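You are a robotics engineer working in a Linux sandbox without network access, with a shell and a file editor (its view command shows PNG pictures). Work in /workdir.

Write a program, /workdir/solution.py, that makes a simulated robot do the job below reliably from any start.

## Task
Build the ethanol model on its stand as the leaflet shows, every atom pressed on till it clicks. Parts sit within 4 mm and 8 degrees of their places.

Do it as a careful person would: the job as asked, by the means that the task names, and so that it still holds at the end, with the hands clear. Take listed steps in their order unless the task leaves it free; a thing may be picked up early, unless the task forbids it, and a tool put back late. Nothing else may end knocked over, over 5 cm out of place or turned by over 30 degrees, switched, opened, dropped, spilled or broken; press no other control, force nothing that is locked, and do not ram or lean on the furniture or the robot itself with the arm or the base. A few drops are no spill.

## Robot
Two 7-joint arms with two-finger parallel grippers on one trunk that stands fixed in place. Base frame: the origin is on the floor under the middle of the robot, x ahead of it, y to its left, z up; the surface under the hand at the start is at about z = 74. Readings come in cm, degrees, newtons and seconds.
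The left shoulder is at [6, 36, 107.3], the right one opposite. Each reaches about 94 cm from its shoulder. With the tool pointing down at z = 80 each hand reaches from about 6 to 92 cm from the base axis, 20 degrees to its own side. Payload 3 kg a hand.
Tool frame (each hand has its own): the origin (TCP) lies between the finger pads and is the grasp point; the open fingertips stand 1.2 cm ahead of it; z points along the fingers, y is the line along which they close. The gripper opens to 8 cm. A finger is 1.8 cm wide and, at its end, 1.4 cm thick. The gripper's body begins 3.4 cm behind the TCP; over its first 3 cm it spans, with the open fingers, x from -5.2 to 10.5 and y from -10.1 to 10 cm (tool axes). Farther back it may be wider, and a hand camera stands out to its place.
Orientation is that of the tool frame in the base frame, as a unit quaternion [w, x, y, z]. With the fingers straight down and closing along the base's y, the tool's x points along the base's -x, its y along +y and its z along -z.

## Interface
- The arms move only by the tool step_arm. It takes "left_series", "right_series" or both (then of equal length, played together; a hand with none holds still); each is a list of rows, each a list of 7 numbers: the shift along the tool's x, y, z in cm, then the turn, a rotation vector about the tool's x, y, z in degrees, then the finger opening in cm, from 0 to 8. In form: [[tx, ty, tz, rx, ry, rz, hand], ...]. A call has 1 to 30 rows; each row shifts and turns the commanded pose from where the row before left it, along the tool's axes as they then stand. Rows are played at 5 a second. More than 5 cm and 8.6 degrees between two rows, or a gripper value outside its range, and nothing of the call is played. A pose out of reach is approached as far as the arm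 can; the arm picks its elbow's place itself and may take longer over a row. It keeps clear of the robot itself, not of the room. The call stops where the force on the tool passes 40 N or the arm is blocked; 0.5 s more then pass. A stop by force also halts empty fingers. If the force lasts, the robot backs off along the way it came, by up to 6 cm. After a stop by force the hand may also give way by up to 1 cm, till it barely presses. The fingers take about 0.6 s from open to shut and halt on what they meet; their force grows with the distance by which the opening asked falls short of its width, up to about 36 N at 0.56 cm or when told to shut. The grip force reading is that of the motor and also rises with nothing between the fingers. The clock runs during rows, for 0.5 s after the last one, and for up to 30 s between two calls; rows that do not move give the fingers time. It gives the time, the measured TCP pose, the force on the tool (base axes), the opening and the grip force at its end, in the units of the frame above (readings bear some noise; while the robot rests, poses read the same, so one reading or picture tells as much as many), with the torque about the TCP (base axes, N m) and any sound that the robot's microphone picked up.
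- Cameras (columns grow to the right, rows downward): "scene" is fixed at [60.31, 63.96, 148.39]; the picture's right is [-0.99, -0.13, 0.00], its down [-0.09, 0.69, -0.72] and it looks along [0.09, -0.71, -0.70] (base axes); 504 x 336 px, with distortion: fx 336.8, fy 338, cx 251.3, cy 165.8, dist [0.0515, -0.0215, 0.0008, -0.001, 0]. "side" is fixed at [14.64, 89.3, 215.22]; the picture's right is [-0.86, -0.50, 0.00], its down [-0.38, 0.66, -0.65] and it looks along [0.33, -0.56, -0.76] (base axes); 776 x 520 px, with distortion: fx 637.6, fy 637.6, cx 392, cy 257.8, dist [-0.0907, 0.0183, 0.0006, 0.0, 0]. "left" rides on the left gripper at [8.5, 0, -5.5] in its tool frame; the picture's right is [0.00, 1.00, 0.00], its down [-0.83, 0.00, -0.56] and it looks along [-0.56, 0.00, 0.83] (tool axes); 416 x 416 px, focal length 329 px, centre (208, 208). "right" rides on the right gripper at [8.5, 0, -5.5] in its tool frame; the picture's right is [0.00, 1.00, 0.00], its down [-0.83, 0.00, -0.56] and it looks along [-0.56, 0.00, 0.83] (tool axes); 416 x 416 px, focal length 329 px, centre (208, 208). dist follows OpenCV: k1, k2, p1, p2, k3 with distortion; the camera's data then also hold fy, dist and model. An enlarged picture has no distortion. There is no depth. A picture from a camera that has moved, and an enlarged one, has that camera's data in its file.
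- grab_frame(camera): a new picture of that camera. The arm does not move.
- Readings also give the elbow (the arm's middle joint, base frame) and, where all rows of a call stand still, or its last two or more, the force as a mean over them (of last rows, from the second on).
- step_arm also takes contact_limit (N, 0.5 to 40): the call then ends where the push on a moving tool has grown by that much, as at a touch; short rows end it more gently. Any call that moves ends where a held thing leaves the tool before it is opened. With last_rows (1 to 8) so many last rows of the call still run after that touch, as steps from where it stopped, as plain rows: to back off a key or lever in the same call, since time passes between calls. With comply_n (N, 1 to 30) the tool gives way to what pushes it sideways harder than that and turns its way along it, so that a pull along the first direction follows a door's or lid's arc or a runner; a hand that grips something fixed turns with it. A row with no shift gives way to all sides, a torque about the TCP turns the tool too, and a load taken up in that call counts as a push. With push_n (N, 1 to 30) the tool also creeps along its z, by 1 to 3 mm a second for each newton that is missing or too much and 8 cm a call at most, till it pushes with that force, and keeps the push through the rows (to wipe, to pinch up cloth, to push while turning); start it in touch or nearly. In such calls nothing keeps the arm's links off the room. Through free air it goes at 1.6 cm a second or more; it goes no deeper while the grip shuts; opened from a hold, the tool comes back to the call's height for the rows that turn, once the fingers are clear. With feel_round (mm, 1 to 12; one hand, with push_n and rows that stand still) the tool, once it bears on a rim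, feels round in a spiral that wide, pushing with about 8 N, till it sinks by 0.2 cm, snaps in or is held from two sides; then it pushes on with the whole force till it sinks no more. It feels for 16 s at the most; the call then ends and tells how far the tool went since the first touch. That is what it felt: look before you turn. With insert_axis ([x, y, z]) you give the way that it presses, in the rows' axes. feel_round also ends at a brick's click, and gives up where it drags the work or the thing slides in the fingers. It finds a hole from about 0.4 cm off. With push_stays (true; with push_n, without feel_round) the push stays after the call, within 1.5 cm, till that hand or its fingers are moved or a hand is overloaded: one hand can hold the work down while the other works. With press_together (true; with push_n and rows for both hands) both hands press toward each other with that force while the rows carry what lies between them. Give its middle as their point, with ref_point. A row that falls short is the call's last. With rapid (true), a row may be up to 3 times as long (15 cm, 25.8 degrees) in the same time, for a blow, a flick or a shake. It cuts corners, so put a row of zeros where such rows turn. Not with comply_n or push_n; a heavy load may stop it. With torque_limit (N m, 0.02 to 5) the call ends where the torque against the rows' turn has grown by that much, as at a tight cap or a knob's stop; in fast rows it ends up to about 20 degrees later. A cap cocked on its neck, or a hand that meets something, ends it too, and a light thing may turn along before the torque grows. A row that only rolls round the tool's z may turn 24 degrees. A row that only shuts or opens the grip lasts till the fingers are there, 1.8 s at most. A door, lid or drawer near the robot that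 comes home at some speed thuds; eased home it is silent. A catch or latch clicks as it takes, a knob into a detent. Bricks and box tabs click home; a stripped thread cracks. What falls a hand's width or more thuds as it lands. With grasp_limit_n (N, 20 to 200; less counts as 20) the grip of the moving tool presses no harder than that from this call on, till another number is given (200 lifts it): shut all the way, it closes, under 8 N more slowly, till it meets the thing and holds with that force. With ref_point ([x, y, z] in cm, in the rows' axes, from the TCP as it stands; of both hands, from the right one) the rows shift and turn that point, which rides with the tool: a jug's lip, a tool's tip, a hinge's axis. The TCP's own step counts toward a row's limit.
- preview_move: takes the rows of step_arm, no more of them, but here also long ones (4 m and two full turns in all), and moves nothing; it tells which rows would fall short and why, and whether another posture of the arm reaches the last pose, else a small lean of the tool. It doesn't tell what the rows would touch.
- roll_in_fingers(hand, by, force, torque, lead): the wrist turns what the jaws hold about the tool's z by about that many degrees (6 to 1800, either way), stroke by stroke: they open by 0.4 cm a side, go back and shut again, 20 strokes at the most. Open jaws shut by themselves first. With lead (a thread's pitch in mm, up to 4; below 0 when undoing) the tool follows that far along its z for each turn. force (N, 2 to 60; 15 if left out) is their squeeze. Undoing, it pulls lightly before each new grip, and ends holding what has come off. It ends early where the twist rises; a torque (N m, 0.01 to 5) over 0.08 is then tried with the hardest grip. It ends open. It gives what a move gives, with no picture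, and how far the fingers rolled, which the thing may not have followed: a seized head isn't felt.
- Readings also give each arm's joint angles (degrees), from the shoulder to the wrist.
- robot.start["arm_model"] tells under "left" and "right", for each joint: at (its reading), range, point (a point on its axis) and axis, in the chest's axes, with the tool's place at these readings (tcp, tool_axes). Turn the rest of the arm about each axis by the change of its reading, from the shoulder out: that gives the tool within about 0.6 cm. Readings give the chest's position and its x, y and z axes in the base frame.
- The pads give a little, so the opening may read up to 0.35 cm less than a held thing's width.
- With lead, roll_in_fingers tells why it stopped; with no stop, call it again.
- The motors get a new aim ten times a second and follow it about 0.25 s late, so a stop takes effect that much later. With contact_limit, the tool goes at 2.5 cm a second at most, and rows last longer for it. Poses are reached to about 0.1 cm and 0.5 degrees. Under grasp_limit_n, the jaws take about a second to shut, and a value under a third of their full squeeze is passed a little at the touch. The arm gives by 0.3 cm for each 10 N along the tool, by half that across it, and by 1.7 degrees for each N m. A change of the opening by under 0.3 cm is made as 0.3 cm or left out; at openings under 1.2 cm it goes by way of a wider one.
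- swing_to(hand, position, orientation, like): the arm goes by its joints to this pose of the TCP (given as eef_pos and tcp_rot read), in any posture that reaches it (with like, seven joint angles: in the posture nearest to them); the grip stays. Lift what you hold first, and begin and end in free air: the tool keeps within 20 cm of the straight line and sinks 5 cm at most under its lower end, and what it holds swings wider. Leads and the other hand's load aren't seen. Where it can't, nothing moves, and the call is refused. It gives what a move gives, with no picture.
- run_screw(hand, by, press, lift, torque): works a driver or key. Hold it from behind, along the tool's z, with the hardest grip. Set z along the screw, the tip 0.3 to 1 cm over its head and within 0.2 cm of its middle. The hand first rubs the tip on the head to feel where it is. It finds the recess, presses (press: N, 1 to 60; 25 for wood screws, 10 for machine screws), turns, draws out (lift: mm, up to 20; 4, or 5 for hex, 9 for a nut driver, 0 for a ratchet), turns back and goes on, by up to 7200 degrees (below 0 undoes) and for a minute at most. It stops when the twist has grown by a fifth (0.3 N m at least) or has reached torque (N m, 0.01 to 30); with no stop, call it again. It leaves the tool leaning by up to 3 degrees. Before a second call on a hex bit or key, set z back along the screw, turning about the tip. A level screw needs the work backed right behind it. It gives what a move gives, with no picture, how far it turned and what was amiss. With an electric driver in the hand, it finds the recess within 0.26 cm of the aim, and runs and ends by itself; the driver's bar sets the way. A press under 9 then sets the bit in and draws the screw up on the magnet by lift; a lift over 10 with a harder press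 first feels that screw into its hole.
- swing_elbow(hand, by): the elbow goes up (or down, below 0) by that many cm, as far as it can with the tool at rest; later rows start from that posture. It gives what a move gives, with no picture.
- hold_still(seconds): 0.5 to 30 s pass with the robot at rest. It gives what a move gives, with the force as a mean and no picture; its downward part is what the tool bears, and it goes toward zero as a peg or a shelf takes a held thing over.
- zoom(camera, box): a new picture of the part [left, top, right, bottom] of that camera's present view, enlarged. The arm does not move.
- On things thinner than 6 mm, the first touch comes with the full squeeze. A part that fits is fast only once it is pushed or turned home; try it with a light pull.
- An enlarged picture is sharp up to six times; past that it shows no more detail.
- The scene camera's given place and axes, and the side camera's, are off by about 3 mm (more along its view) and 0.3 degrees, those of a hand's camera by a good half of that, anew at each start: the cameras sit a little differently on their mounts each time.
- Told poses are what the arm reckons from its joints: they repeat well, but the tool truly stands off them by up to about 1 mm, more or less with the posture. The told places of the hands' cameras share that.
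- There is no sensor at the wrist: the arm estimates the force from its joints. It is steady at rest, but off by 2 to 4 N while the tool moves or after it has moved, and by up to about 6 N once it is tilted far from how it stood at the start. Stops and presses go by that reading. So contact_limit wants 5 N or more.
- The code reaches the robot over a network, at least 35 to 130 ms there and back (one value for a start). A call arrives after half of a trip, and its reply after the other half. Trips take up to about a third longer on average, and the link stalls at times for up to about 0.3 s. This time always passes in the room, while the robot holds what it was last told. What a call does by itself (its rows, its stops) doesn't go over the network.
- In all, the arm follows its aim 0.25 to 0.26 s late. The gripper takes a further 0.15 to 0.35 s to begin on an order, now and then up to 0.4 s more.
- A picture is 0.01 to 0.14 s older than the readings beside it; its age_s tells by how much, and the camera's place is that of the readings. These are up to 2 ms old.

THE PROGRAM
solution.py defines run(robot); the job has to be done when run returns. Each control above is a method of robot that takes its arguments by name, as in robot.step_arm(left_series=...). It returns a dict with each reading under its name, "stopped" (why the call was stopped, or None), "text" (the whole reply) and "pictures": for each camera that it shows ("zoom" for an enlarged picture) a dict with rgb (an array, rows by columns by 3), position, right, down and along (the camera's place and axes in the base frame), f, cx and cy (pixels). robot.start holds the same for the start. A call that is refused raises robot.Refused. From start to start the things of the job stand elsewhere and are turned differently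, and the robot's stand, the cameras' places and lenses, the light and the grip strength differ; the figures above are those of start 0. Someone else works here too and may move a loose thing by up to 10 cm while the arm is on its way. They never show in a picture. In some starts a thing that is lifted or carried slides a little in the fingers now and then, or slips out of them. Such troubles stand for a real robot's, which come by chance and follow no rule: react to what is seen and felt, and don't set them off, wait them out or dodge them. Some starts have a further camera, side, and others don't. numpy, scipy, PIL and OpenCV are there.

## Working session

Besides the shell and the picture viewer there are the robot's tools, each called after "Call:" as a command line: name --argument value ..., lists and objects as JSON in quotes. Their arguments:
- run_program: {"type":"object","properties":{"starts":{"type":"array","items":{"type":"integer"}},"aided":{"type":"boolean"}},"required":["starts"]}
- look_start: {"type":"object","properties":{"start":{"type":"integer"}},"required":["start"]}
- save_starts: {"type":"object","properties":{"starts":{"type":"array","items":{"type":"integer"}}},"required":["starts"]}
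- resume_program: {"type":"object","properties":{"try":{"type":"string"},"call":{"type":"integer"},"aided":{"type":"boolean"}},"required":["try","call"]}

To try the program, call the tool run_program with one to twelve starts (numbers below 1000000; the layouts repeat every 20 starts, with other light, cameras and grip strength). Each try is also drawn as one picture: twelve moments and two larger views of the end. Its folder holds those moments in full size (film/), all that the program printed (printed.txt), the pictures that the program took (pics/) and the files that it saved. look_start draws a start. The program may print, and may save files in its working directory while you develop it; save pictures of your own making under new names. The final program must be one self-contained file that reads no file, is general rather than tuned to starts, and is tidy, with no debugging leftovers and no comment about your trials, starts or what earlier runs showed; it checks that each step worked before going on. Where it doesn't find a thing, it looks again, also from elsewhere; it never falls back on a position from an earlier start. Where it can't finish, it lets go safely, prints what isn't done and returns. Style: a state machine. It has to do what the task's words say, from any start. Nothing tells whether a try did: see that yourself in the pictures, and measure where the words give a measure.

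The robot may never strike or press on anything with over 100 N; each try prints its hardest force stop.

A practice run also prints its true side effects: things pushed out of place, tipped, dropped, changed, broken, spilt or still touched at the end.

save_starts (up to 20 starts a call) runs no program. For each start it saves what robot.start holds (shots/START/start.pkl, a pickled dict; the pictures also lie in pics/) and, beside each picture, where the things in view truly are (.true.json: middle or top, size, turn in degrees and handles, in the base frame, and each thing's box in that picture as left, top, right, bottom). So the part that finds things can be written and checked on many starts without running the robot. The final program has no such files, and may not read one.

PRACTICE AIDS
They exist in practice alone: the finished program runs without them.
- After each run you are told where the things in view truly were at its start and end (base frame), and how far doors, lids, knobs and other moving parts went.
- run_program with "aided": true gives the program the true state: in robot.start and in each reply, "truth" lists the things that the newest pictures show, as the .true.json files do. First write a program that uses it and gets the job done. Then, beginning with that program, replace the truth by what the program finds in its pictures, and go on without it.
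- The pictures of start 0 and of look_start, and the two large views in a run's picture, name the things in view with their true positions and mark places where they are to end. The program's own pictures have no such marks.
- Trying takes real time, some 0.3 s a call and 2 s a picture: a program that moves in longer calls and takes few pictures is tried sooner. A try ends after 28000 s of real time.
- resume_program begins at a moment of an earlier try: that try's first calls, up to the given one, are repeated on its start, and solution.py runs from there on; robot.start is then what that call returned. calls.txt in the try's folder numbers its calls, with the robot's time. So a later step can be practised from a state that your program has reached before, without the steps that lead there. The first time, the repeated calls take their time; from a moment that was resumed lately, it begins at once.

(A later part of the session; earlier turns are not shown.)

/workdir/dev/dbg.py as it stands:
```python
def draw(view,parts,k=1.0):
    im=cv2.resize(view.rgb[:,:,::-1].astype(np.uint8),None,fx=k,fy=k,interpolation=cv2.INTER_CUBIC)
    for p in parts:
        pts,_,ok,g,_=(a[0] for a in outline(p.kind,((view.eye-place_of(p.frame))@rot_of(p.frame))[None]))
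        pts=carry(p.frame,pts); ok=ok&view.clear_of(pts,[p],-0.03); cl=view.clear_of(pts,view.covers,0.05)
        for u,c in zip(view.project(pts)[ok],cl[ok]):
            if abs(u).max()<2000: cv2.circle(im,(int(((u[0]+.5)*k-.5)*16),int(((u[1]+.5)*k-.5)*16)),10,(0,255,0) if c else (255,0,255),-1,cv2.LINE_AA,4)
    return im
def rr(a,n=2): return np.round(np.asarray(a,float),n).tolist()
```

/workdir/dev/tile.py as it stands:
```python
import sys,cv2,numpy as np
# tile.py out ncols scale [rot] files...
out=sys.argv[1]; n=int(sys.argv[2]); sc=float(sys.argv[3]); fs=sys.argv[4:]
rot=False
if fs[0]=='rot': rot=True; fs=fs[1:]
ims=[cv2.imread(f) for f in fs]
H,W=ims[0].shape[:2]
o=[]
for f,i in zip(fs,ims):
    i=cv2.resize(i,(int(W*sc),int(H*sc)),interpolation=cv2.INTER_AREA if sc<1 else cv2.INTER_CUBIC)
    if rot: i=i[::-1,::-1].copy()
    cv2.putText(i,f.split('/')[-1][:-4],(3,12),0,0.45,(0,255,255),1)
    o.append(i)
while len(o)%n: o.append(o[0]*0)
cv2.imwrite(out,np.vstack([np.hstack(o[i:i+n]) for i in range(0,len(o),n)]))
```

```bash
cd /workdir/runs/011_start4; head -75 log.txt | cut -c1-190
```

```text
begin step1 t0 real0
      swing l t2 [46.44, 23.44, 120.24] F [0.0, 1.0, -0.0] w 8.0   dq0  
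      swing l t3 [30.42, 24.17, 123.07] F [-1.0, 1.0, -0.0] w 8.0   dq1  
      swing r t5 [31.91, -29.44, 121.93] F [0.0, 1.0, 1.0] w 8.0   dq0  
    cam {'left': [0.02, 0.14, -0.08], 'right': [0.2, 0.06, -0.32]} [53.85, -7.94, 75.25] -0.02
survey step1 t5 real11
    atom#1 oxy [60.4, -31.7, 77.0] ('oxy', [60.4, -31.7, 76.8], 4.0, 0.0) [223, 120, 0]/[240, 126, 0]
    atom#2 peg [48.6, -45.9, 77.0] ('peg', [49.6, -46.4, 75.4], 163.0, -13.0) [107, 59, 0]/[107, 65, 0]
    atom#3 peg [53.6, -27.7, 77.0] ('pla', [53.3, -27.9, 77.7], 0.0, -90.0) [225, 0, 0]/[240, 0, 0]
    atom#4 hyd [57.1, 9.8, 76.4] ('hyd', [56.7, 9.6, 76.4], 8.0, 0.0) [240, 122, 0]/[240, 128, 0]
    atom#5 hyd [47.9, 8.6, 76.4] ('hyd', [47.7, 8.6, 76.5], 8.0, 0.0) [120, 66, 0]/[120, 66, 0]
    atom#6 hyd [55.4, 22.1, 76.4] ('hyd', [55.1, 22.1, 76.5], 8.0, 0.0) [120, 66, 0]/[120, 66, 0]
    atom#7 hyd [46.1, 20.8, 76.4] ('hyd', [46.0, 20.8, 76.5], 8.0, 1.0) [120, 66, 0]/[120, 66, 0]
    atom#8 hyd [46.9, 14.8, 76.4] ('hyd', [46.9, 14.7, 76.4], 8.0, 1.0) [120, 64, 0]/[120, 66, 0]
    atom#9 hyd [56.4, 16.1, 76.4] ('hyd', [56.0, 15.9, 76.4], 8.0, 0.0) [120, 65, 0]/[120, 66, 0]
choose step1 t5 real29
    holes#10 pla x [0.9, -0.44, 0.03] z [0.03, -0.01, -1.0] doubt 0 [228, 0, 68]/[240, 0, 90]
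    plan right 2.0 pos[0.0, -0.0, 0.35] pitch10.0 slant-10.0 roll-1.8 [11.0, 19.0, 0.0, 130.0, -4.0, 43.0, -139.0]
fetch step1 t5 real51
      step_ r t33 [31.94, -29.43, 121.92] F [-0.0, 0.0, 1.0] w 5.29    
      swing r t36 [48.14, -27.37, 106.75] F [-2.0, 0.0, 1.0] w 5.29   dq2  
      swing r t38 [54.38, -27.34, 83.49] F [-1.0, 1.0, 2.0] w 5.29   dq1  
    again#11 pla ([53.15, -27.83, 77.98], 'd', [-0.06, 0.05, 0.21], 'turn', [-1.6, -2.3, 0.3]) [119, 0, 42]/[120, 0, 60]
      step_ r t41 [53.54, -27.68, 79.55] F [-1.0, 1.0, 3.0] w 5.29 {'contact_limit': 8}   
      step_ r t42 [53.41, -27.68, 79.53] F [-0.0, 1.0, 3.0] w 5.29 {'contact_limit': 8}   
      step_ r t42 [53.47, -27.66, 79.64] F [2.0, 0.0, 3.0] w 5.29 {'contact_limit': 8}   
    again#12 pla ([53.17, -27.85, 78.01], 'd', [0.02, -0.02, 0.03], 'turn', [-0.2, 0.1, -0.0]) [235, 0, 91]/[240, 0, 120]
      step_ r t44 [53.26, -27.87, 78.36] F [-0.0, 1.0, 2.0] w 5.29 {'contact_limit': 8}   
      step_ r t45 [53.33, -27.76, 78.36] F [-2.0, 0.0, 2.0] w 5.29 {'contact_limit': 8}   
      step_ r t46 [53.21, -27.87, 78.36] F [-2.0, 1.0, 2.0] w 5.29 {'contact_limit': 8}   
      step_ r t48 [53.18, -27.83, 78.35] F [-0.0, 1.0, 2.0] w 4.12    
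      step_ r t50 [53.16, -27.93, 83.87] F [-1.0, 2.0, 1.0] w 4.12    
    again#13 pla ([53.2, -28.03, 83.55], 'd', [0.06, -0.04, 0.01], 'turn', [3.6, 0.1, 1.0]) [93, 0, 30]/[94, 0, 30]
    held pos[0.12, 0.01, 0.31] pitch8.1 slant-12.1 roll-0.8
bring step1 t50 real84
      swing r t52 [54.36, -8.97, 91.48] F [-0.0, 0.0, 1.0] w 4.12   dq2  
      swing r t54 [53.83, -7.87, 89.57] F [0.0, 2.0, 2.0] w 4.12   dq2  
    again#14 pla ([53.27, -7.78, 88.73], 'd', [-0.58, 0.2, -0.52], 'turn', [4.0, 3.5, 0.1]) [78, 0, 20]/[112, 0, 30]
    held pos[-0.4, 0.01, 0.93] pitch11.8 slant-16.0 roll-1.4
    visit 1.2 [30.0, 22.0, 0.0, 114.0, 1.0, 59.0, -120.0]
align step1 t54 real89
      step_ r t55 [54.44, -7.97, 88.63] F [-2.0, 2.0, 1.0] w 4.12 {'contact_limit': 8}   
      step_ r t56 [54.55, -8.03, 88.74] F [-0.0, 2.0, 1.0] w 4.12 {'contact_limit': 8}   
      step_ r t56 [54.46, -7.95, 88.74] F [-1.0, 1.0, 2.0] w 4.12 {'contact_limit': 8}   
    again#15 pla ([53.89, -7.95, 88.01], 'd', [0.06, -0.06, 0.06], 'turn', [-20.1, -16.3, 20.0]) [61, 0, 20]/[103, 0, 30]
    held pos[-0.34, 0.06, 0.86] pitch-8.0 slant0.8 roll19.5
    base#16 [53.95, -7.91, 75.19] d [0.09, 0.03, -0.06] turn [0.0, -0.0, -0.0] [0, 51, 0]/[0, 52, 0]
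      step_ r t58 [54.09, -7.87, 88.7] F [0.0, 1.0, 1.0] w 4.12 {'contact_limit': 8}   
      step_ r t59 [54.18, -7.93, 88.68] F [-1.0, 1.0, 1.0] w 4.12 {'contact_limit': 8}   
      step_ r t60 [54.19, -7.93, 88.8] F [-2.0, -1.0, 2.0] w 4.12 {'contact_limit': 8}   
    again#17 pla ([54.37, -7.99, 88.5], 'd', [0.4, -0.06, 0.6], 'turn', [-16.3, -5.8, 9.4]) [89, 0, 14]/[90, 0, 25]
    held pos[0.15, 0.03, 0.32] pitch-20.2 slant13.1 roll25.8
    base#18 [53.96, -7.92, 75.18] d [0.01, -0.02, -0.01] turn [0.0, -0.0, 0.0] [0, 42, 0]/[0, 42, 0]
      step_ r t62 [53.69, -7.96, 88.11] F [0.0, 1.0, -1.0] w 4.12 {'contact_limit': 8}   
    again#19 pla ([53.96, -7.96, 87.87], 'd', [0.02, -0.03, 0.01], 'turn', [-16.4, 10.8, 12.2]) [87, 0, 14]/[88, 0, 30]
    held pos[0.17, 0.06, 0.31] pitch-21.6 slant32.6 roll31.4
    base#20 [53.99, -7.93, 75.18] d [0.04, -0.0, 0.0] turn [-0.0, 0.0, 0.0] [0, 28, 0]/[0, 28, 0]
      step_ r t64 [53.74, -7.94, 88.07] F [0.0, 2.0, 1.0] w 4.12 {'contact_limit': 8}   
      step_ r t64 [53.78, -8.19, 88.02] F [0.0, 2.0, -0.0] w 4.12 {'contact_limit': 8}   
      step_ r t65 [53.76, -8.05, 88.0] F [-0.0, 1.0, 0.0] w 4.12 {'contact_limit': 8}   
    again#21 pla ([54.02, -7.87, 87.79], 'd', [0.01, 0.04, 0.01], 'turn', [0.3, -0.7, -0.0]) [92, 0, 18]/[92, 0, 30]
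    held pos[0.19, 0.02, 0.33] pitch-22.0 slant31.9 roll31.6
    base#22 [54.0, -7.88, 75.19] d [0.01, 0.05, 0.01] turn [0.0, -0.0, -0.0] [0, 33, 0]/[0, 33, 0]
      step_ r t66 [53.72, -8.05, 87.63] F [-0.0, 2.0, 0.0] w 4.12 {'contact_limit': 8}   
      step_ r t67 [53.76, -8.06, 87.5] F [1.0, 2.0, 0.0] w 4.12 {'contact_limit': 8}   
      step_ r t68 [53.75, -8.06, 87.5] F [1.0, 2.0, 0.0] w 4.12 {'contact_limit': 8}   
    seat [53.74, -8.05, 86.15] in [-0.0, -0.0, -1.0]
press step1 t68 real119
      step_ r t69 [53.71, -8.09, 87.21] F [2.0, 0.0, 2.0] w 4.12 {'contact_limit': 6}  stopped in row 6 (right hand): the force on the tool changed by as much as was asked; the commanded pos
      step_ r t70 [53.71, -8.06, 89.13] F [1.0, 4.0, 0.0] w 4.12    
    again#23 pla ([53.97, -7.93, 88.98], 'd', [-0.0, -0.04, 0.06], 'turn', [1.4, 4.6, 7.1]) [91, 0, 31]/[92, 0, 60]
    held pos[0.2, 0.02, 0.25] pitch-17.0 slant34.3 roll38.3
align step1 t70 real124
  TROUBLE the atom cannot be pressed on as it now sits in the fingers
recover step1 t70 real124
```

```bash
cd /workdir/runs/011_start4; python3 ../../dev/tile.py ../../dev/t.png 4 1 f013_again.jpg f014_again.jpg f015_again.jpg f016_base.jpg f017_again.jpg f019_again.jpg f021_again.jpg f023_again.jpg; grep -c . log.txt; grep -n "again.*None" log.txt | head -3; grep -n "snap" log.txt | cut -c1-200
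```

```text
355
116:    again#30 pla None 
159:    again#37 pla None 
202:    again#44 pla None 
346:      step_ r t472 [54.13, -8.0, 86.33] F [-2.0, 0.0, 20.0] w 4.14 {'push_n': 20}   ['heard: snap']
```

View /workdir/dev/t.png

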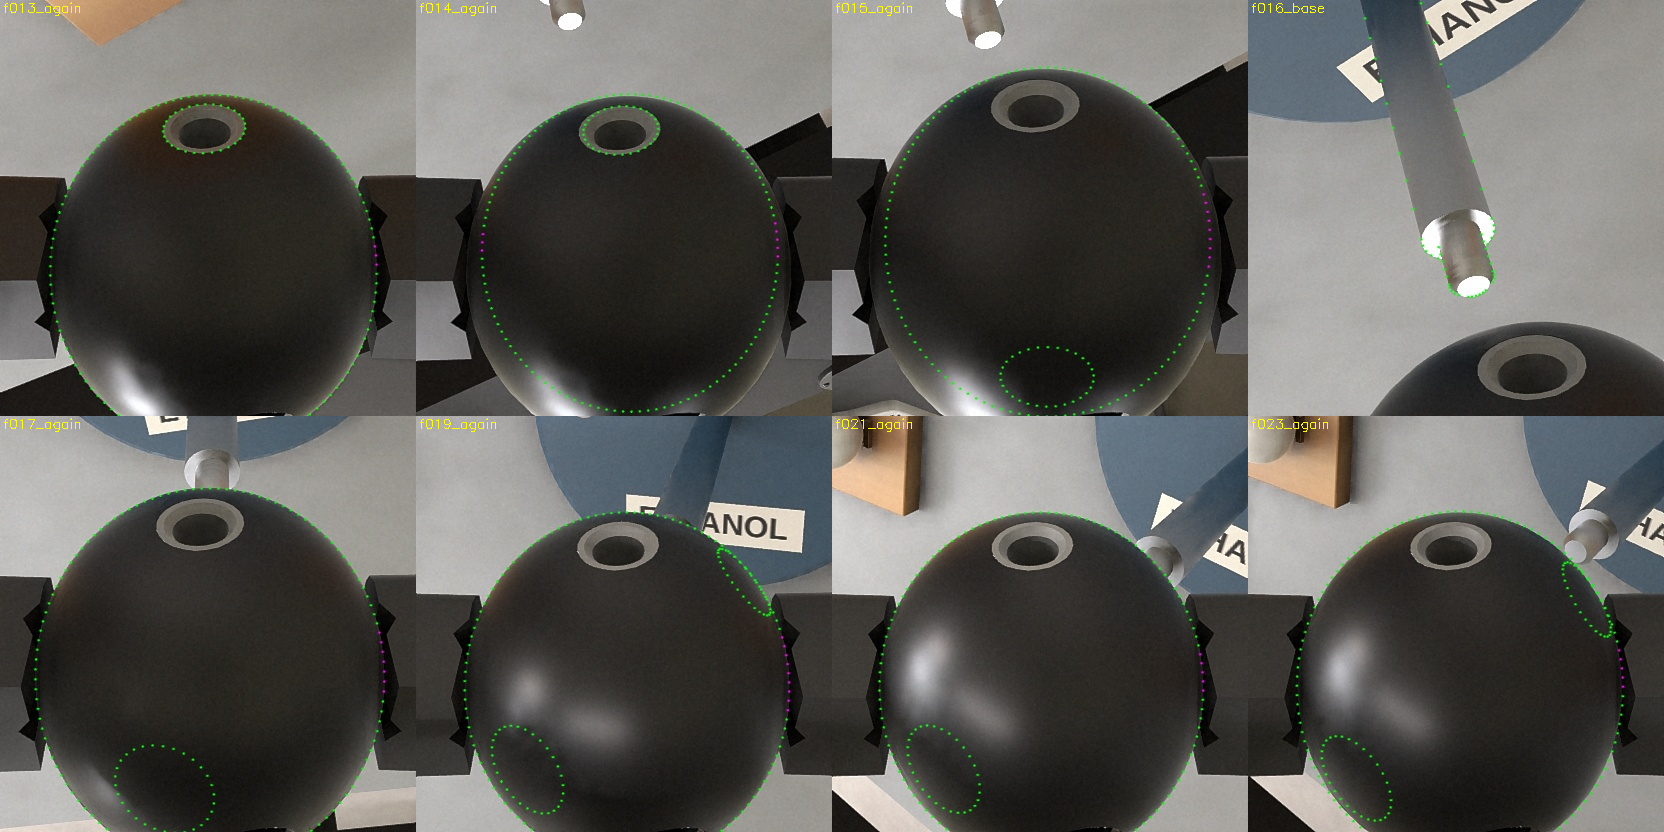

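```bash
cd /workdir && wc -l src/*.py dev/*.py && cat mk.sh && cat src/a_base.py src/b_arm.py
```

```text
    96 src/a_base.py
    88 src/b_arm.py
   138 src/c_parts.py
   230 src/d_fit.py
    96 src/e_rig.py
    84 src/f_world.py
   134 src/g_survey.py
   243 src/h_plan.py
   392 src/i_job.py
     9 dev/dbg.py
    56 dev/exp1.py
    23 dev/exp2.py
    19 dev/exp3.py
    23 dev/expbase.py
    60 dev/fake.py
    97 dev/fitgeo.py
    20 dev/geo.py
    69 dev/hook.py
    53 dev/lib0.py
    26 dev/mont.py
     4 dev/sv.py
    19 dev/t2.py
    15 dev/t_arm.py
    11 dev/t_cal.py
    29 dev/t_fing.py
    26 dev/t_fit.py
    20 dev/t_hand.py
    13 dev/t_prof.py
    19 dev/t_sv.py
    15 dev/tile.py
  2127 total
#!/bin/bash
# mk.sh final | mk.sh [STOP after n atoms]
cd /workdir
if [ "$1" = final ]; then cat src/[a-z]_*.py > solution.py; else (cat src/[a-z]_*.py dev/dbg.py dev/hook.py; echo "STOP=${1:-0}") > solution.py; fi
python3 -m py_compile solution.py && wc -l solution.py
"""Builds the ball-and-stick ethanol model on its stand, in the order of the leaflet.

Each atom is found with the hand cameras, gripped by its ball, measured again in the fingers,
lined up with its hole, pressed home till it clicks and checked. Lengths are cm, angles degrees.
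"""
from dataclasses import dataclass, field

import cv2
import numpy as np
from scipy.sparse.csgraph import dijkstra
from scipy.spatial.transform import Rotation

X, Y, Z = np.eye(3)
HANDS = ("left", "right")


# ---------------------------------------------------------------- geometry

def unit(v):
    return v / np.linalg.norm(v, axis=-1, keepdims=True)


def turn(axis, degrees):
    """Rotation matrices about one axis, for one angle or an array of them."""
    return Rotation.from_rotvec(np.multiply.outer(np.radians(degrees), axis)).as_matrix()


def turn_vector(rot):
    """Rotation vectors, in degrees, of one or many rotation matrices."""
    return Rotation.from_matrix(rot).as_rotvec(degrees=True)


def angle_between(a, b):
    return np.degrees(np.arccos(np.clip(np.sum(unit(a) * unit(b), axis=-1), -1, 1)))


def direction(azimuth, elevation=0.0):
    a, e = np.radians(azimuth), np.radians(elevation)
    return np.stack(np.broadcast_arrays(np.cos(a) * np.cos(e), np.sin(a) * np.cos(e), np.sin(e)), -1)


def azimuth_of(v):
    return np.degrees(np.arctan2(v[..., 1], v[..., 0]))


def axes_from(z, x=(0.36, 0.48, 0.8)):
    """The rotation whose z axis is z and whose x axis leans toward x."""
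    z = unit(np.asarray(z, float))
    y = unit(np.cross(z, x))
    return np.stack([np.cross(y, z), y, z], -1)


def pose(rot=np.eye(3), place=(0.0, 0.0, 0.0)):
    """4 x 4 poses from one or many rotations and places."""
    rot, place = np.asarray(rot, float), np.asarray(place, float)
    out = np.zeros(np.broadcast_shapes(rot.shape[:-2], place.shape[:-1]) + (4, 4))
    out[..., :3, :3], out[..., :3, 3], out[..., 3, 3] = rot, place, 1.0
    return out


def rot_of(frame):
    return frame[..., :3, :3]


def place_of(frame):
    return frame[..., :3, 3]


def inverse(frame):
    back = np.swapaxes(rot_of(frame), -1, -2)
    return pose(back, -(back @ place_of(frame)[..., None])[..., 0])


def carry(frame, points):
    """Points (n, 3) given in one or many frames, in the frames' parent."""
    return points @ np.swapaxes(rot_of(frame), -1, -2) + place_of(frame)[..., None, :]


def shifted(frame, by):
    return pose(rot_of(frame), place_of(frame) + by)


def grid(*ranges):
    """Every combination of the ranges' values, one to a row."""
    return np.stack(np.meshgrid(*ranges, indexing="ij"), -1).reshape(-1, len(ranges))


def level_poses(xs, ys, yaws):
    x, y, yaw = grid(xs, ys, yaws).T
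    return pose(turn(Z, yaw), np.c_[x, y, 0 * x])


def box_distance(points, low, high):
    """Signed distance of points from an axis-parallel box."""
    out = np.maximum(low - points, points - high)
    return np.linalg.norm(np.maximum(out, 0), axis=-1) + np.minimum(out.max(-1), 0)


# ---------------------------------------------------------------- kinematics

class Arm:
    """Forward and inverse kinematics of one arm, for many postures at once."""

    def __init__(self, model, chest):
        self.zero = np.array(model["at"])
        self.low, self.high = np.array(model["range"]).T
        self.high[5] = min(self.high[5], 135)  # folded further, the camera would near the forearm
        self.points = carry(chest, np.array(model["point"]))
        self.axes = unit(np.array(model["axis"]) @ rot_of(chest).T)
        tool_rot = Rotation.from_matrix(np.array(model["tool_axes"]).T).as_matrix()
        self.zero_tool = chest @ pose(tool_rot, model["tcp"])
        self.skew = np.array([np.cross(np.eye(3), a) for a in self.axes])
        p, a = self.points, self.axes
        self.shell = [(1, p[2] - back * a[2], 7.5) for back in (0, 12)]  # spheres: link, middle, radius
        self.shell += [(3, p[3] + side * a[3], 7.0) for side in (-5, 5)]
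        self.shell += [(3, p[4] - back * a[4], 7.0) for back in (21, 30)] + [(4, p[4], 6.5)]
        self.shell += [(4, p[4] + 7.5 * a[5] - back * a[4], 5.5) for back in (0, 7, 14)]
        self.shell += [(6, p[6] - back * a[6], 5.5) for back in (6, 10.5, 15)]

    def links(self, q):
        """The motion of every link (n, 7, 4, 4) away from the model's own posture."""
        a = np.radians(q - self.zero)[..., None, None]
        rot = np.eye(3) + np.sin(a) * self.skew + (1 - np.cos(a)) * (self.skew @ self.skew)
        out = pose(rot, self.points - (rot @ self.points[..., None])[..., 0])
        for j in range(1, 7):
            out[..., j, :, :] = out[..., j - 1, :, :] @ out[..., j, :, :]
        return out

    def tool(self, q):
        return self.links(q)[..., 6, :, :] @ self.zero_tool

    def balls(self, q):
        """Spheres (n, k, 4) that cover the arm, without its gripper."""
        link, middles, radii = (np.array(column) for column in zip(*self.shell))
        links = self.links(q)[..., link, :, :]
        middles = (rot_of(links) @ middles[..., None])[..., 0] + place_of(links)
        return np.concatenate([middles, np.broadcast_to(radii[:, None], middles.shape[:-1] + (1,))], -1)

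    def jacobian(self, q):
        """The tool's poses and their change per radian; turns count as arcs of 20 cm radius."""
        links = self.links(q)
        tool = links[:, 6] @ self.zero_tool
        axes = (rot_of(links) @ self.axes[..., None])[..., 0]
        points = (rot_of(links) @ self.points[..., None])[..., 0] + place_of(links)
        linear = np.cross(axes, place_of(tool)[:, None] - points)
        return tool, np.concatenate([linear, 20 * axes], -1).swapaxes(1, 2)

    def strain(self, q):
        """How awkward postures are (near a joint's limit, elbow swung out), and its gradient."""
        weights = np.array([0.0, 0.0, 1.5, 0.0, 0.2, 0.0, 0.0]) / 60.0 ** 2
        below, above = np.exp((self.low - q) / 10), np.exp((q - self.high) / 10)
        return (weights * q * q + 6 * (below + above)).sum(-1), 2 * weights * q + 0.6 * (above - below)

    def awkwardness(self, q):
        """The strain, and more where the tool can hardly move some way."""
        weakest = np.linalg.svd(self.jacobian(q)[1], compute_uv=False)[:, -1]
        return self.strain(q)[0] + (2.5 / weakest) ** 2

    def solve(self, goals, q, rounds=40, relax=True):
        """Postures near q that reach the goal poses, and whether they do."""
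        q = np.array(q, float)
        for i in range(rounds + 1):
            tool, jac = self.jacobian(q)
            twist = np.radians(turn_vector(rot_of(goals) @ rot_of(tool).swapaxes(1, 2)))
            error = np.concatenate([place_of(goals) - place_of(tool), 20 * twist], -1)
            if i == rounds:
                return q, np.linalg.norm(error, axis=-1) < 0.1
            ease = np.zeros_like(q)
            if relax and i < rounds - 6:
                ease = np.radians(np.clip(-250 * self.strain(q)[1], -8, 8))
            damping = 0.5 + 0.05 * np.sum(error ** 2, -1)[:, None, None]
            rest = error[..., None] - jac @ ease[..., None]
            gram = jac @ jac.swapaxes(1, 2) + damping * np.eye(6)
            step = np.degrees(ease + (jac.swapaxes(1, 2) @ np.linalg.solve(gram, rest))[..., 0])
            step /= np.maximum(1, np.abs(step).max(-1, keepdims=True) / 30)
            q = np.clip(q + step, self.low + 5, self.high - 5)

    def seeds(self, goals):
        """Elbow-up postures (n, k, 7) from which solve finds the different wrist postures."""
        toward = place_of(goals) - self.points[0]
        wrists = [(j5, 55, j7) for j5 in (-60, 60) for j7 in (-160, -45, 70)]
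        q = np.tile(np.array([(0, 10, 0, 115) + w for w in wrists], float), (len(goals), 1, 1))
        q[..., 0] = (azimuth_of(toward) * self.axes[0, 2])[:, None]
        return q
```

```bash
cd /workdir && cat src/c_parts.py src/d_fit.py
```

```text
# ---------------------------------------------------------------- the kit

BOND = 109.47  # between any two bonds of an atom


def bond(polar, azimuth):
    return direction(azimuth, 90 - polar)


@dataclass(eq=False)
class Hole:
    axis: np.ndarray
    rim: float          # radius of the edge that shows
    shade: int = 1      # +1 a pale ring, -1 a dark opening


@dataclass(eq=False)
class Kind:
    """A part's shape. The origin is the ball's middle; z is the way the part is pressed on."""
    name: str
    radius: float
    mouth: float = 0.0      # from the middle to the rims of the holes
    holes: tuple = ()
    stick: float = 0.0      # the peg is a stick of this radius up to the shoulder,
    shoulder: float = 0.0
    pin: float = 0.0        # then a thinner pin up to the tip
    tip: float = 0.0
    spins: tuple = (0.0,)   # turns about z that leave it the same
    lines: tuple = ()       # straight edges, as pairs of ends
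    line_shade: int = 0     # +1 where the left of these edges is the paler side

    def distance(self, points):
        """Signed distance of points from the part."""
        out = np.linalg.norm(points, axis=-1) - self.radius
        if self.stick:
            across, along = np.hypot(points[..., 0], points[..., 1]), points[..., 2]
            for radius, end in ((self.stick, self.shoulder), (self.pin, self.tip - 0.1)):
                out = np.minimum(out, np.maximum(across - radius, np.maximum(-along, along - end)))
        return out

    def balls(self):
        """Spheres (x, y, z, radius) that fill the part."""
        out = [(0, 0, 0, self.radius)]
        if self.stick:
            out += [(0, 0, z, self.stick) for z in np.arange(self.shoulder - 0.3, self.radius, -0.7)]
            out += [(0, 0, self.tip - self.pin, self.pin)]
        return np.array(out)

    def rests(self):
        """The rotations in which the part lies still on a table, but for turns about the upright."""
        if self.stick:
            slope = np.degrees(np.arcsin((self.radius - self.stick) / self.shoulder))
            return axes_from(direction(0, 1 - slope), Z) @ turn(Z, np.arange(0, 360, 10))
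        return np.array([turn(Y, tilt) @ turn(Z, roll) for tilt in (180, 140, 100, 60) for roll in range(0, 360, 30)])


HYDROGEN = Kind("hydrogen", 1.4, stick=0.555, shoulder=3.13, pin=0.3, tip=4.02, spins=tuple(range(0, 360, 10)))
OXYGEN = Kind("oxygen", 2.005, 1.95, (Hole(bond(BOND, 0), 0.49),), 0.7, 4.39, 0.45, 5.4)
PEGGED = Kind("pegged carbon", 2.09, 2.035,
              (Hole(bond(BOND, 0), 0.655), Hole(bond(BOND, 120), 0.493), Hole(bond(BOND, 240), 0.493)),
              0.71, 4.8, 0.455, 5.8)
PLAIN = Kind("plain carbon", 2.09, 2.035,
             (Hole(-Z, 0.5, -1), *(Hole(bond(180 - BOND, a), 0.493) for a in (0, 120, 240))), spins=(0, 120, 240))


def border(corners):
    return tuple(zip(corners, np.roll(corners, -1, 0)))


def rectangle(x, y, middle=(0.0, 0.0, 0.0)):
    return np.array([(-x, -y, 0), (x, -y, 0), (x, y, 0), (-x, y, 0)]) / 2 + middle


# The stand's origin is on top of its foot, with the label toward -x.
TABLE_TOP, BOARD_TOP, FOOT_TOP = 74.0, 75.0, 75.25
SEAT = 10.75  # from there up to the middle of the first carbon
POST = Kind("post", 0.0, stick=0.5, shoulder=8.75, pin=0.3, tip=9.65)
FOOT = Kind("foot", 0.0, stick=6.0, shoulder=FOOT_TOP - TABLE_TOP)
LABEL = Kind("label", 0.0, lines=border(rectangle(1.4, 5.6, (-3.6, 0, 0))), line_shade=1)
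LEAFLET = Kind("leaflet", 0.0, line_shade=1,
               lines=border(np.array([(0, -21, 0.2), (13.4, -21, 26.5), (13.4, 21, 26.5), (0, 21, 0.2)])))


def fingertips(opening):
    """The sharp edges of the fingertips that the hand's own camera sees, in the tool frame."""
    edges = np.array([[(0.88, 0.15, 0.941), (0.88, 0.9, 0.941)], [(0.88, 0.906, 0.8), (0.88, 0.906, -0.5)],
                      [(0.6, 0.81, -0.543), (-0.6, 0.81, -0.543)], [(-0.872, 0.1, -0.543), (-0.872, 0.8, -0.543)]])
    edges = edges + Y * opening / 2
    return Kind("fingertips", 0.0, lines=tuple(np.r_[edges, edges * (1, -1, 1)]))


@dataclass(eq=False)
class Part:
    kind: Kind
    frame: np.ndarray

    def distance(self, points):
        return self.kind.distance((points - place_of(self.frame)) @ rot_of(self.frame))

    def balls(self, margin=0.0):
        balls = self.kind.balls()
        return np.c_[carry(self.frame, balls[:, :3]), balls[:, 3] + margin]


@dataclass(eq=False)
class Box:
    frame: np.ndarray
    low: np.ndarray
    high: np.ndarray

    def distance(self, points):
        return box_distance((points - place_of(self.frame)) @ rot_of(self.frame), self.low, self.high)

    def corners(self):
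        return carry(self.frame, grid(*zip(self.low, self.high)))


def gripper_boxes(opening):
    """Lower and upper corners (n, 2, 3) of the gripper in the tool frame; the fingers come first."""
    a = opening / 2
    return np.array([
        [(-0.95, a, -1.1), (0.95, a + 1.45, 1.2)], [(-0.95, -a - 1.45, -1.1), (0.95, -a, 1.2)],
        [(-1.1, a, -3.4), (1.1, a + 2.7, -1.1)], [(-1.1, -a - 2.7, -3.4), (1.1, -a, -1.1)],
        [(-3.0, -10.2, -10.5), (3.0, 10.2, -3.4)],   # palm
        [(-5.2, -2.0, -8.5), (-3.0, 2.0, -4.0)],     # box on its back
        [(3.0, -2.0, -9.5), (10.5, 2.0, -3.6)],      # camera and stalk
        [(-4.5, -10.0, -15.0), (4.5, 10.0, -10.5)],  # wrist
    ])


def gripper_points(opening):
    """Points along the gripper's edges, and which of them lie on the fingers."""
    groups = [grid(*(np.linspace(a, b, 2 + int((b - a) / 5)) for a, b in zip(low, high)))
              for low, high in gripper_boxes(opening)]
    points = np.concatenate(groups)
    return points, np.arange(len(points)) < sum(len(group) for group in groups[:4])


# ---------------------------------------------------------------- fitting parts to pictures

CAMERA = pose(axes_from((-0.563, 0, 0.826), Y), (8.5, 0, -5.5))  # a hand camera in the tool frame
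FOCAL, MIDDLE = 328.8, 208.0
BALL, PEG, RIM = range(3)  # the groups of a part's outline


class View:
    """A picture with its camera, and the solids that may hide things in it."""

    def __init__(self, picture, covers=()):
        self.rgb = picture["rgb"].astype(np.float32)
        self.eye = np.array(picture["position"], float)
        self.axes = np.array([picture["right"], picture["down"], picture["along"]], float)
        self.focal, self.middle = picture["f"], np.array([picture["cx"], picture["cy"]]) - 0.5
        self.covers = list(covers)
        self.usable = np.pad(np.ones(np.subtract(self.rgb.shape[:2], 8), np.uint8), 4)

    def project(self, points):
        local = (points - self.eye) @ self.axes.T
        return self.middle + self.focal * local[..., :2] / np.maximum(local[..., 2:], 0.1)

    def inside(self, pixels):
        spots = np.clip(np.rint(pixels), 0, np.array(self.usable.shape[::-1]) - 1).astype(int)
        return self.usable[spots[..., 1], spots[..., 0]] > 0

    def blank(self, points):
        """Leaves out the part of the picture that the points span."""
        spots = np.clip(self.project(points), -5000, 5000).astype(np.int32)
        cv2.fillConvexPoly(self.usable, cv2.convexHull(spots), 0)

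    def pixels_per_cm(self, point):
        return self.focal / max((point - self.eye) @ self.axes[2], 1.0)

    def smooth(self, sigma):
        return cv2.GaussianBlur(self.rgb, (0, 0), max(sigma, 0.8))

    def normals(self, points, tangents):
        """Pixels of outline points, and the outline's normals there."""
        pixels = self.project(points)
        along = unit(self.project(points + 1e-3 * tangents) - pixels + 1e-12)
        return pixels, np.stack([-along[..., 1], along[..., 0]], -1)

    def clear_of(self, points, solids, margin):
        """Whether the lines of sight to the points pass the solids by the margin."""
        steps = np.geomspace(0.15, 16, 60)[:, None]
        gap = self.eye - points
        path = points[:, None] + unit(gap)[:, None] * np.minimum(steps, np.linalg.norm(gap, axis=1)[:, None, None])
        return np.all([s.distance(path).min(1) > margin for s in solids] + [np.ones(len(points), bool)], 0)


def sample(image, pixels):
    flat = pixels.reshape(-1, pixels.shape[-2], 2).astype(np.float32)
    values = cv2.remap(image, flat, None, cv2.INTER_CUBIC, borderMode=cv2.BORDER_REPLICATE)
    return values.reshape(pixels.shape[:-1] + image.shape[2:])


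def contrast(inner, outer, shade):
    """Strength of a colour step: of any step, or with a shade only of one that way in green and blue."""
    step = inner - outer
    return np.where(shade == 0, np.linalg.norm(step, axis=-1), np.maximum(shade * (step[..., 1] + step[..., 2]), 0))


def outline(kind, eyes, groups=(BALL, PEG, RIM)):
    """The edges of a part for eyes (n, 3) in its frame: points, tangents, facing, group and shade."""
    pieces = []

    def add(points, tangents, facing, group, shade=0):
        shape = (len(eyes), points.shape[-2])
        pieces.append([np.broadcast_to(points, shape + (3,)), np.broadcast_to(tangents, shape + (3,)),
                       np.broadcast_to(facing, shape), np.full(shape, group), np.full(shape, shade)])

    def circle(axis, count):
        axes = axes_from(axis)
        spokes = direction(np.arange(count) * 360 / count) @ np.swapaxes(axes, -1, -2)
        return spokes, np.cross(axes[..., None, :, 2], spokes)

    span = np.linalg.norm(eyes, axis=1)[:, None, None]
    if kind.radius and BALL in groups:
        spokes, tangents = circle(eyes, 120)
        ratio = kind.radius / span
        add(eyes[:, None] * ratio ** 2 + kind.radius * np.sqrt(1 - ratio ** 2) * spokes, tangents, True, BALL)
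    if kind.stick and PEG in groups:
        sides = ((kind.stick, np.linspace(kind.radius + 0.1, kind.shoulder - 0.1, 16)),
                 (kind.pin, np.linspace(kind.shoulder + 0.1, kind.tip - 0.15, 6)))
        for radius, heights in sides:
            spread = np.degrees(np.arccos(np.minimum(radius / np.hypot(eyes[:, 0], eyes[:, 1]), 1)))
            for side in (-1, 1):
                add(radius * direction(azimuth_of(eyes) + side * spread)[:, None] + heights[:, None] * Z, Z, True, PEG)
        spokes, tangents = circle(Z, 24)
        bevel = 0.1
        for radius, height, faces in ((kind.stick, kind.shoulder, (spokes, Z)),
                                      (kind.pin, kind.tip - bevel, (spokes, spokes + Z)),
                                      (kind.pin - bevel, kind.tip, (spokes + Z, Z))):
            points = radius * spokes + height * Z
            first, second = (np.sum((eyes[:, None] - points) * face, -1) > 0 for face in faces)
            add(points, tangents, first != second, PEG)
    if RIM in groups:
        for hole in kind.holes:
            spokes, tangents = circle(hole.axis, 30)
            facing = unit(eyes - kind.mouth * hole.axis) @ hole.axis > 0.25
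            add(kind.mouth * hole.axis + hole.rim * spokes, tangents, facing[:, None], RIM, hole.shade)
        for start, end in np.array(kind.lines):
            add(np.linspace(start, end, 14)[1:-1], unit(end - start), True, RIM, kind.line_shade)
    points, tangents, facing, group, shade = (np.concatenate(column, 1) for column in zip(*pieces))
    sight = unit(eyes[:, None] - points)
    nearest = points - sight * np.minimum(np.sum(points * sight, -1, keepdims=True), 0)
    return points, tangents, facing & ((group != PEG) | (np.linalg.norm(nearest, axis=-1) > kind.radius)), group, shade


def support(kind, frames, views, groups, blur, offsets=None):
    """How strongly the pictures show these groups of edges, for each of many guesses at a part's pose."""
    total = np.zeros(len(frames))
    for view, offset in zip(views, np.zeros((len(views), 3)) if offsets is None else offsets):
        sigma = max(blur * view.pixels_per_cm(place_of(frames).mean(0)), 0.8)
        image = view.smooth(sigma)
        for first in range(0, len(frames), 2000):
            guesses = shifted(frames[first:first + 2000], offset)
            eyes = ((view.eye - place_of(guesses))[:, None] @ rot_of(guesses))[:, 0]
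            points, tangents, facing, _, shade = outline(kind, eyes, groups)
            pixels, normals = view.normals(carry(guesses, points), tangents @ rot_of(guesses).swapaxes(1, 2))
            strength = contrast(sample(image, pixels - sigma * normals), sample(image, pixels + sigma * normals), shade)
            total[first:first + 2000] += np.sum((strength / (strength + 12) - 0.25) * (facing & view.inside(pixels)), 1)
    return total


def best_guess(kind, frames, views, groups, blur, offsets=None, doubt=0.0):
    return frames[(support(kind, frames, views, groups, blur, offsets) - doubt).argmax()]


def find_edges(image, pixels, normals, shade, reach):
    """The offset (pixels) and strength of the best edge along each normal."""
    offsets = np.arange(-np.ceil(reach) - 1, np.ceil(reach) + 1.1, 0.5)
    profile = sample(image, pixels[:, None] + normals[:, None] * offsets[:, None])
    strength, offsets = contrast(profile[:, :-2], profile[:, 2:], shade[:, None]), offsets[1:-1]
    peak = (strength[:, 1:-1] >= strength[:, :-2]) & (strength[:, 1:-1] >= strength[:, 2:])
    merit = peak * np.sqrt(strength[:, 1:-1]) * np.exp(-0.5 * (offsets[1:-1] / reach) ** 2)
    rows, best = np.arange(len(pixels)), merit.argmax(1) + 1
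    before, top, after = (strength[rows, best + k] for k in (-1, 0, 1))
    fine = 0.25 * (before - after) / np.minimum(before - 2 * top + after, -1e-6)
    return offsets[best] + np.clip(fine, -0.5, 0.5), top * (merit.max(1) > 0)


@dataclass
class Fit:
    frame: np.ndarray   # the pose as the last view sees it
    offsets: list       # where the other views see the part instead
    seen: np.ndarray    # outline points in sight, by group
    matched: np.ndarray  # of those, the ones that lie on an edge

    def share(self, group):
        return self.matched[group] / max(self.seen[group], 1)


def fit_part(kind, frame, views, reach, groups=(BALL, PEG, RIM), freedom=(2.0, 20.0), apart=0.0, offsets=None):
    """Moves a part's outline onto the edges in the views, from up to `reach` away.

    freedom is how far its place (cm) and its rotation (degrees) are thought to be off. With `apart`,
    each view may see it shifted by about so much, as views from differently turned hands do.
    """
    first, count = frame, len(views)
    offsets = np.zeros((count, 3)) if offsets is None else np.array(offsets)
    swell = 0.0  # blur and shading make a ball look a little larger or smaller than it is
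    spread = np.r_[np.full(3, np.radians(freedom[1])), np.full(3, freedom[0]), 0.012,
                   np.full(3 * count - 3, max(apart, 1e-3)), np.full(3, 1e-3)]
    for search in np.r_[np.geomspace(max(reach, 0.06), 0.06, 7), 0.06, 0.06]:
        normal = np.diag(spread ** -2)
        gradient = -normal @ np.r_[np.radians(turn_vector(rot_of(frame) @ rot_of(first).T)),
                                   place_of(frame) - place_of(first), swell, offsets.ravel()]
        seen, matched = np.zeros(3), np.zeros(3)
        for i, view in enumerate(views):
            part = Part(kind, shifted(frame, offsets[i]))
            middle, rot = place_of(part.frame), rot_of(part.frame)
            eye = ((view.eye - middle) @ rot)[None]
            points, tangents, ok, group, shade = (a[0] for a in outline(kind, eye, groups))
            points, tangents = carry(part.frame, points), tangents @ rot.T
            ok = ok & view.inside(view.project(points))
            ok &= view.clear_of(points, [part], -0.03) & view.clear_of(points, view.covers, 0.05)
            if not ok.any():
                continue
            points, tangents, group, shade = points[ok], tangents[ok], group[ok], shade[ok]
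            outward = unit(points - middle) * (group == BALL)[:, None]
            points = points + swell * outward
            pixels, normals = view.normals(points, tangents)
            scale = view.pixels_per_cm(middle)
            image = view.smooth(max(1.0, 0.12 * search * scale))
            found, strength = find_edges(image, pixels, normals, shade, max(search * scale, 2.0))
            slope = np.stack([np.sum((view.project(points + 1e-3 * a) - pixels) * normals, 1) for a in np.eye(3)], 1) * 1e3
            rows = np.zeros((len(points), len(spread)))
            rows[:, :3] = np.cross(points - middle, slope) * (group != BALL)[:, None]
            rows[:, 3:6] = rows[:, 7 + 3 * i:10 + 3 * i] = slope
            rows[:, 6] = np.sum(slope * outward, 1)
            noise = max(0.6, 0.2 * search * scale)
            weight = strength ** 2 / (strength ** 2 + 3.0 ** 2) / (noise ** 2 + found ** 2) / 4
            normal += rows.T @ (rows * weight[:, None])
            gradient += rows.T @ (weight * found)
            seen += np.bincount(group, minlength=3)
            matched += np.bincount(group, (np.abs(found) < max(1.0, 0.025 * scale)) & (strength > 1.5), 3)
        step = np.linalg.solve(normal, gradient)
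        frame = pose(Rotation.from_rotvec(step[:3]).as_matrix() @ rot_of(frame), place_of(frame) + step[3:6])
        swell += step[6]
        offsets += step[7:].reshape(-1, 3)
    return Fit(frame, list(offsets), seen, matched)


def steps_to(reach, step):
    return np.arange(-round(reach / step), round(reach / step) + 1) * step


def find_ball(part, views, reach, apart=0.0):
    """Fits the ball alone, up to `reach` from where the part is thought to be."""
    steps = steps_to(reach, reach / 4)
    shifts = grid(steps, steps, steps)
    frame = best_guess(part.kind, shifted(part.frame, shifts), views, (BALL,), reach / 6,
                       doubt=2 * np.sum(shifts ** 2, 1) / reach ** 2)
    return fit_part(part.kind, frame, views, reach / 3, (BALL,), (reach, 1.0), apart)


def find_again(part, views, reach, swing, apart=0.0):
    """Fits a part that may have moved by `reach` and turned by `swing` degrees. None if it is not there."""
    kind, ball = part.kind, find_ball(part, views, reach, apart)
    if ball.share(BALL) < 0.55 or ball.seen[BALL] < 40:
        return None
    steps = steps_to(swing, 4)
    twists = grid(steps, steps, steps if kind.holes else [0.0])
    guesses = ball.frame @ pose(Rotation.from_rotvec(twists, degrees=True).as_matrix())
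    frame = best_guess(kind, guesses, views, (PEG, RIM), 0.1, ball.offsets, np.linalg.norm(twists, axis=1) / 8)
    return fit_part(kind, frame, views, 0.25, freedom=(reach, 5.0), apart=apart, offsets=ball.offsets)
```

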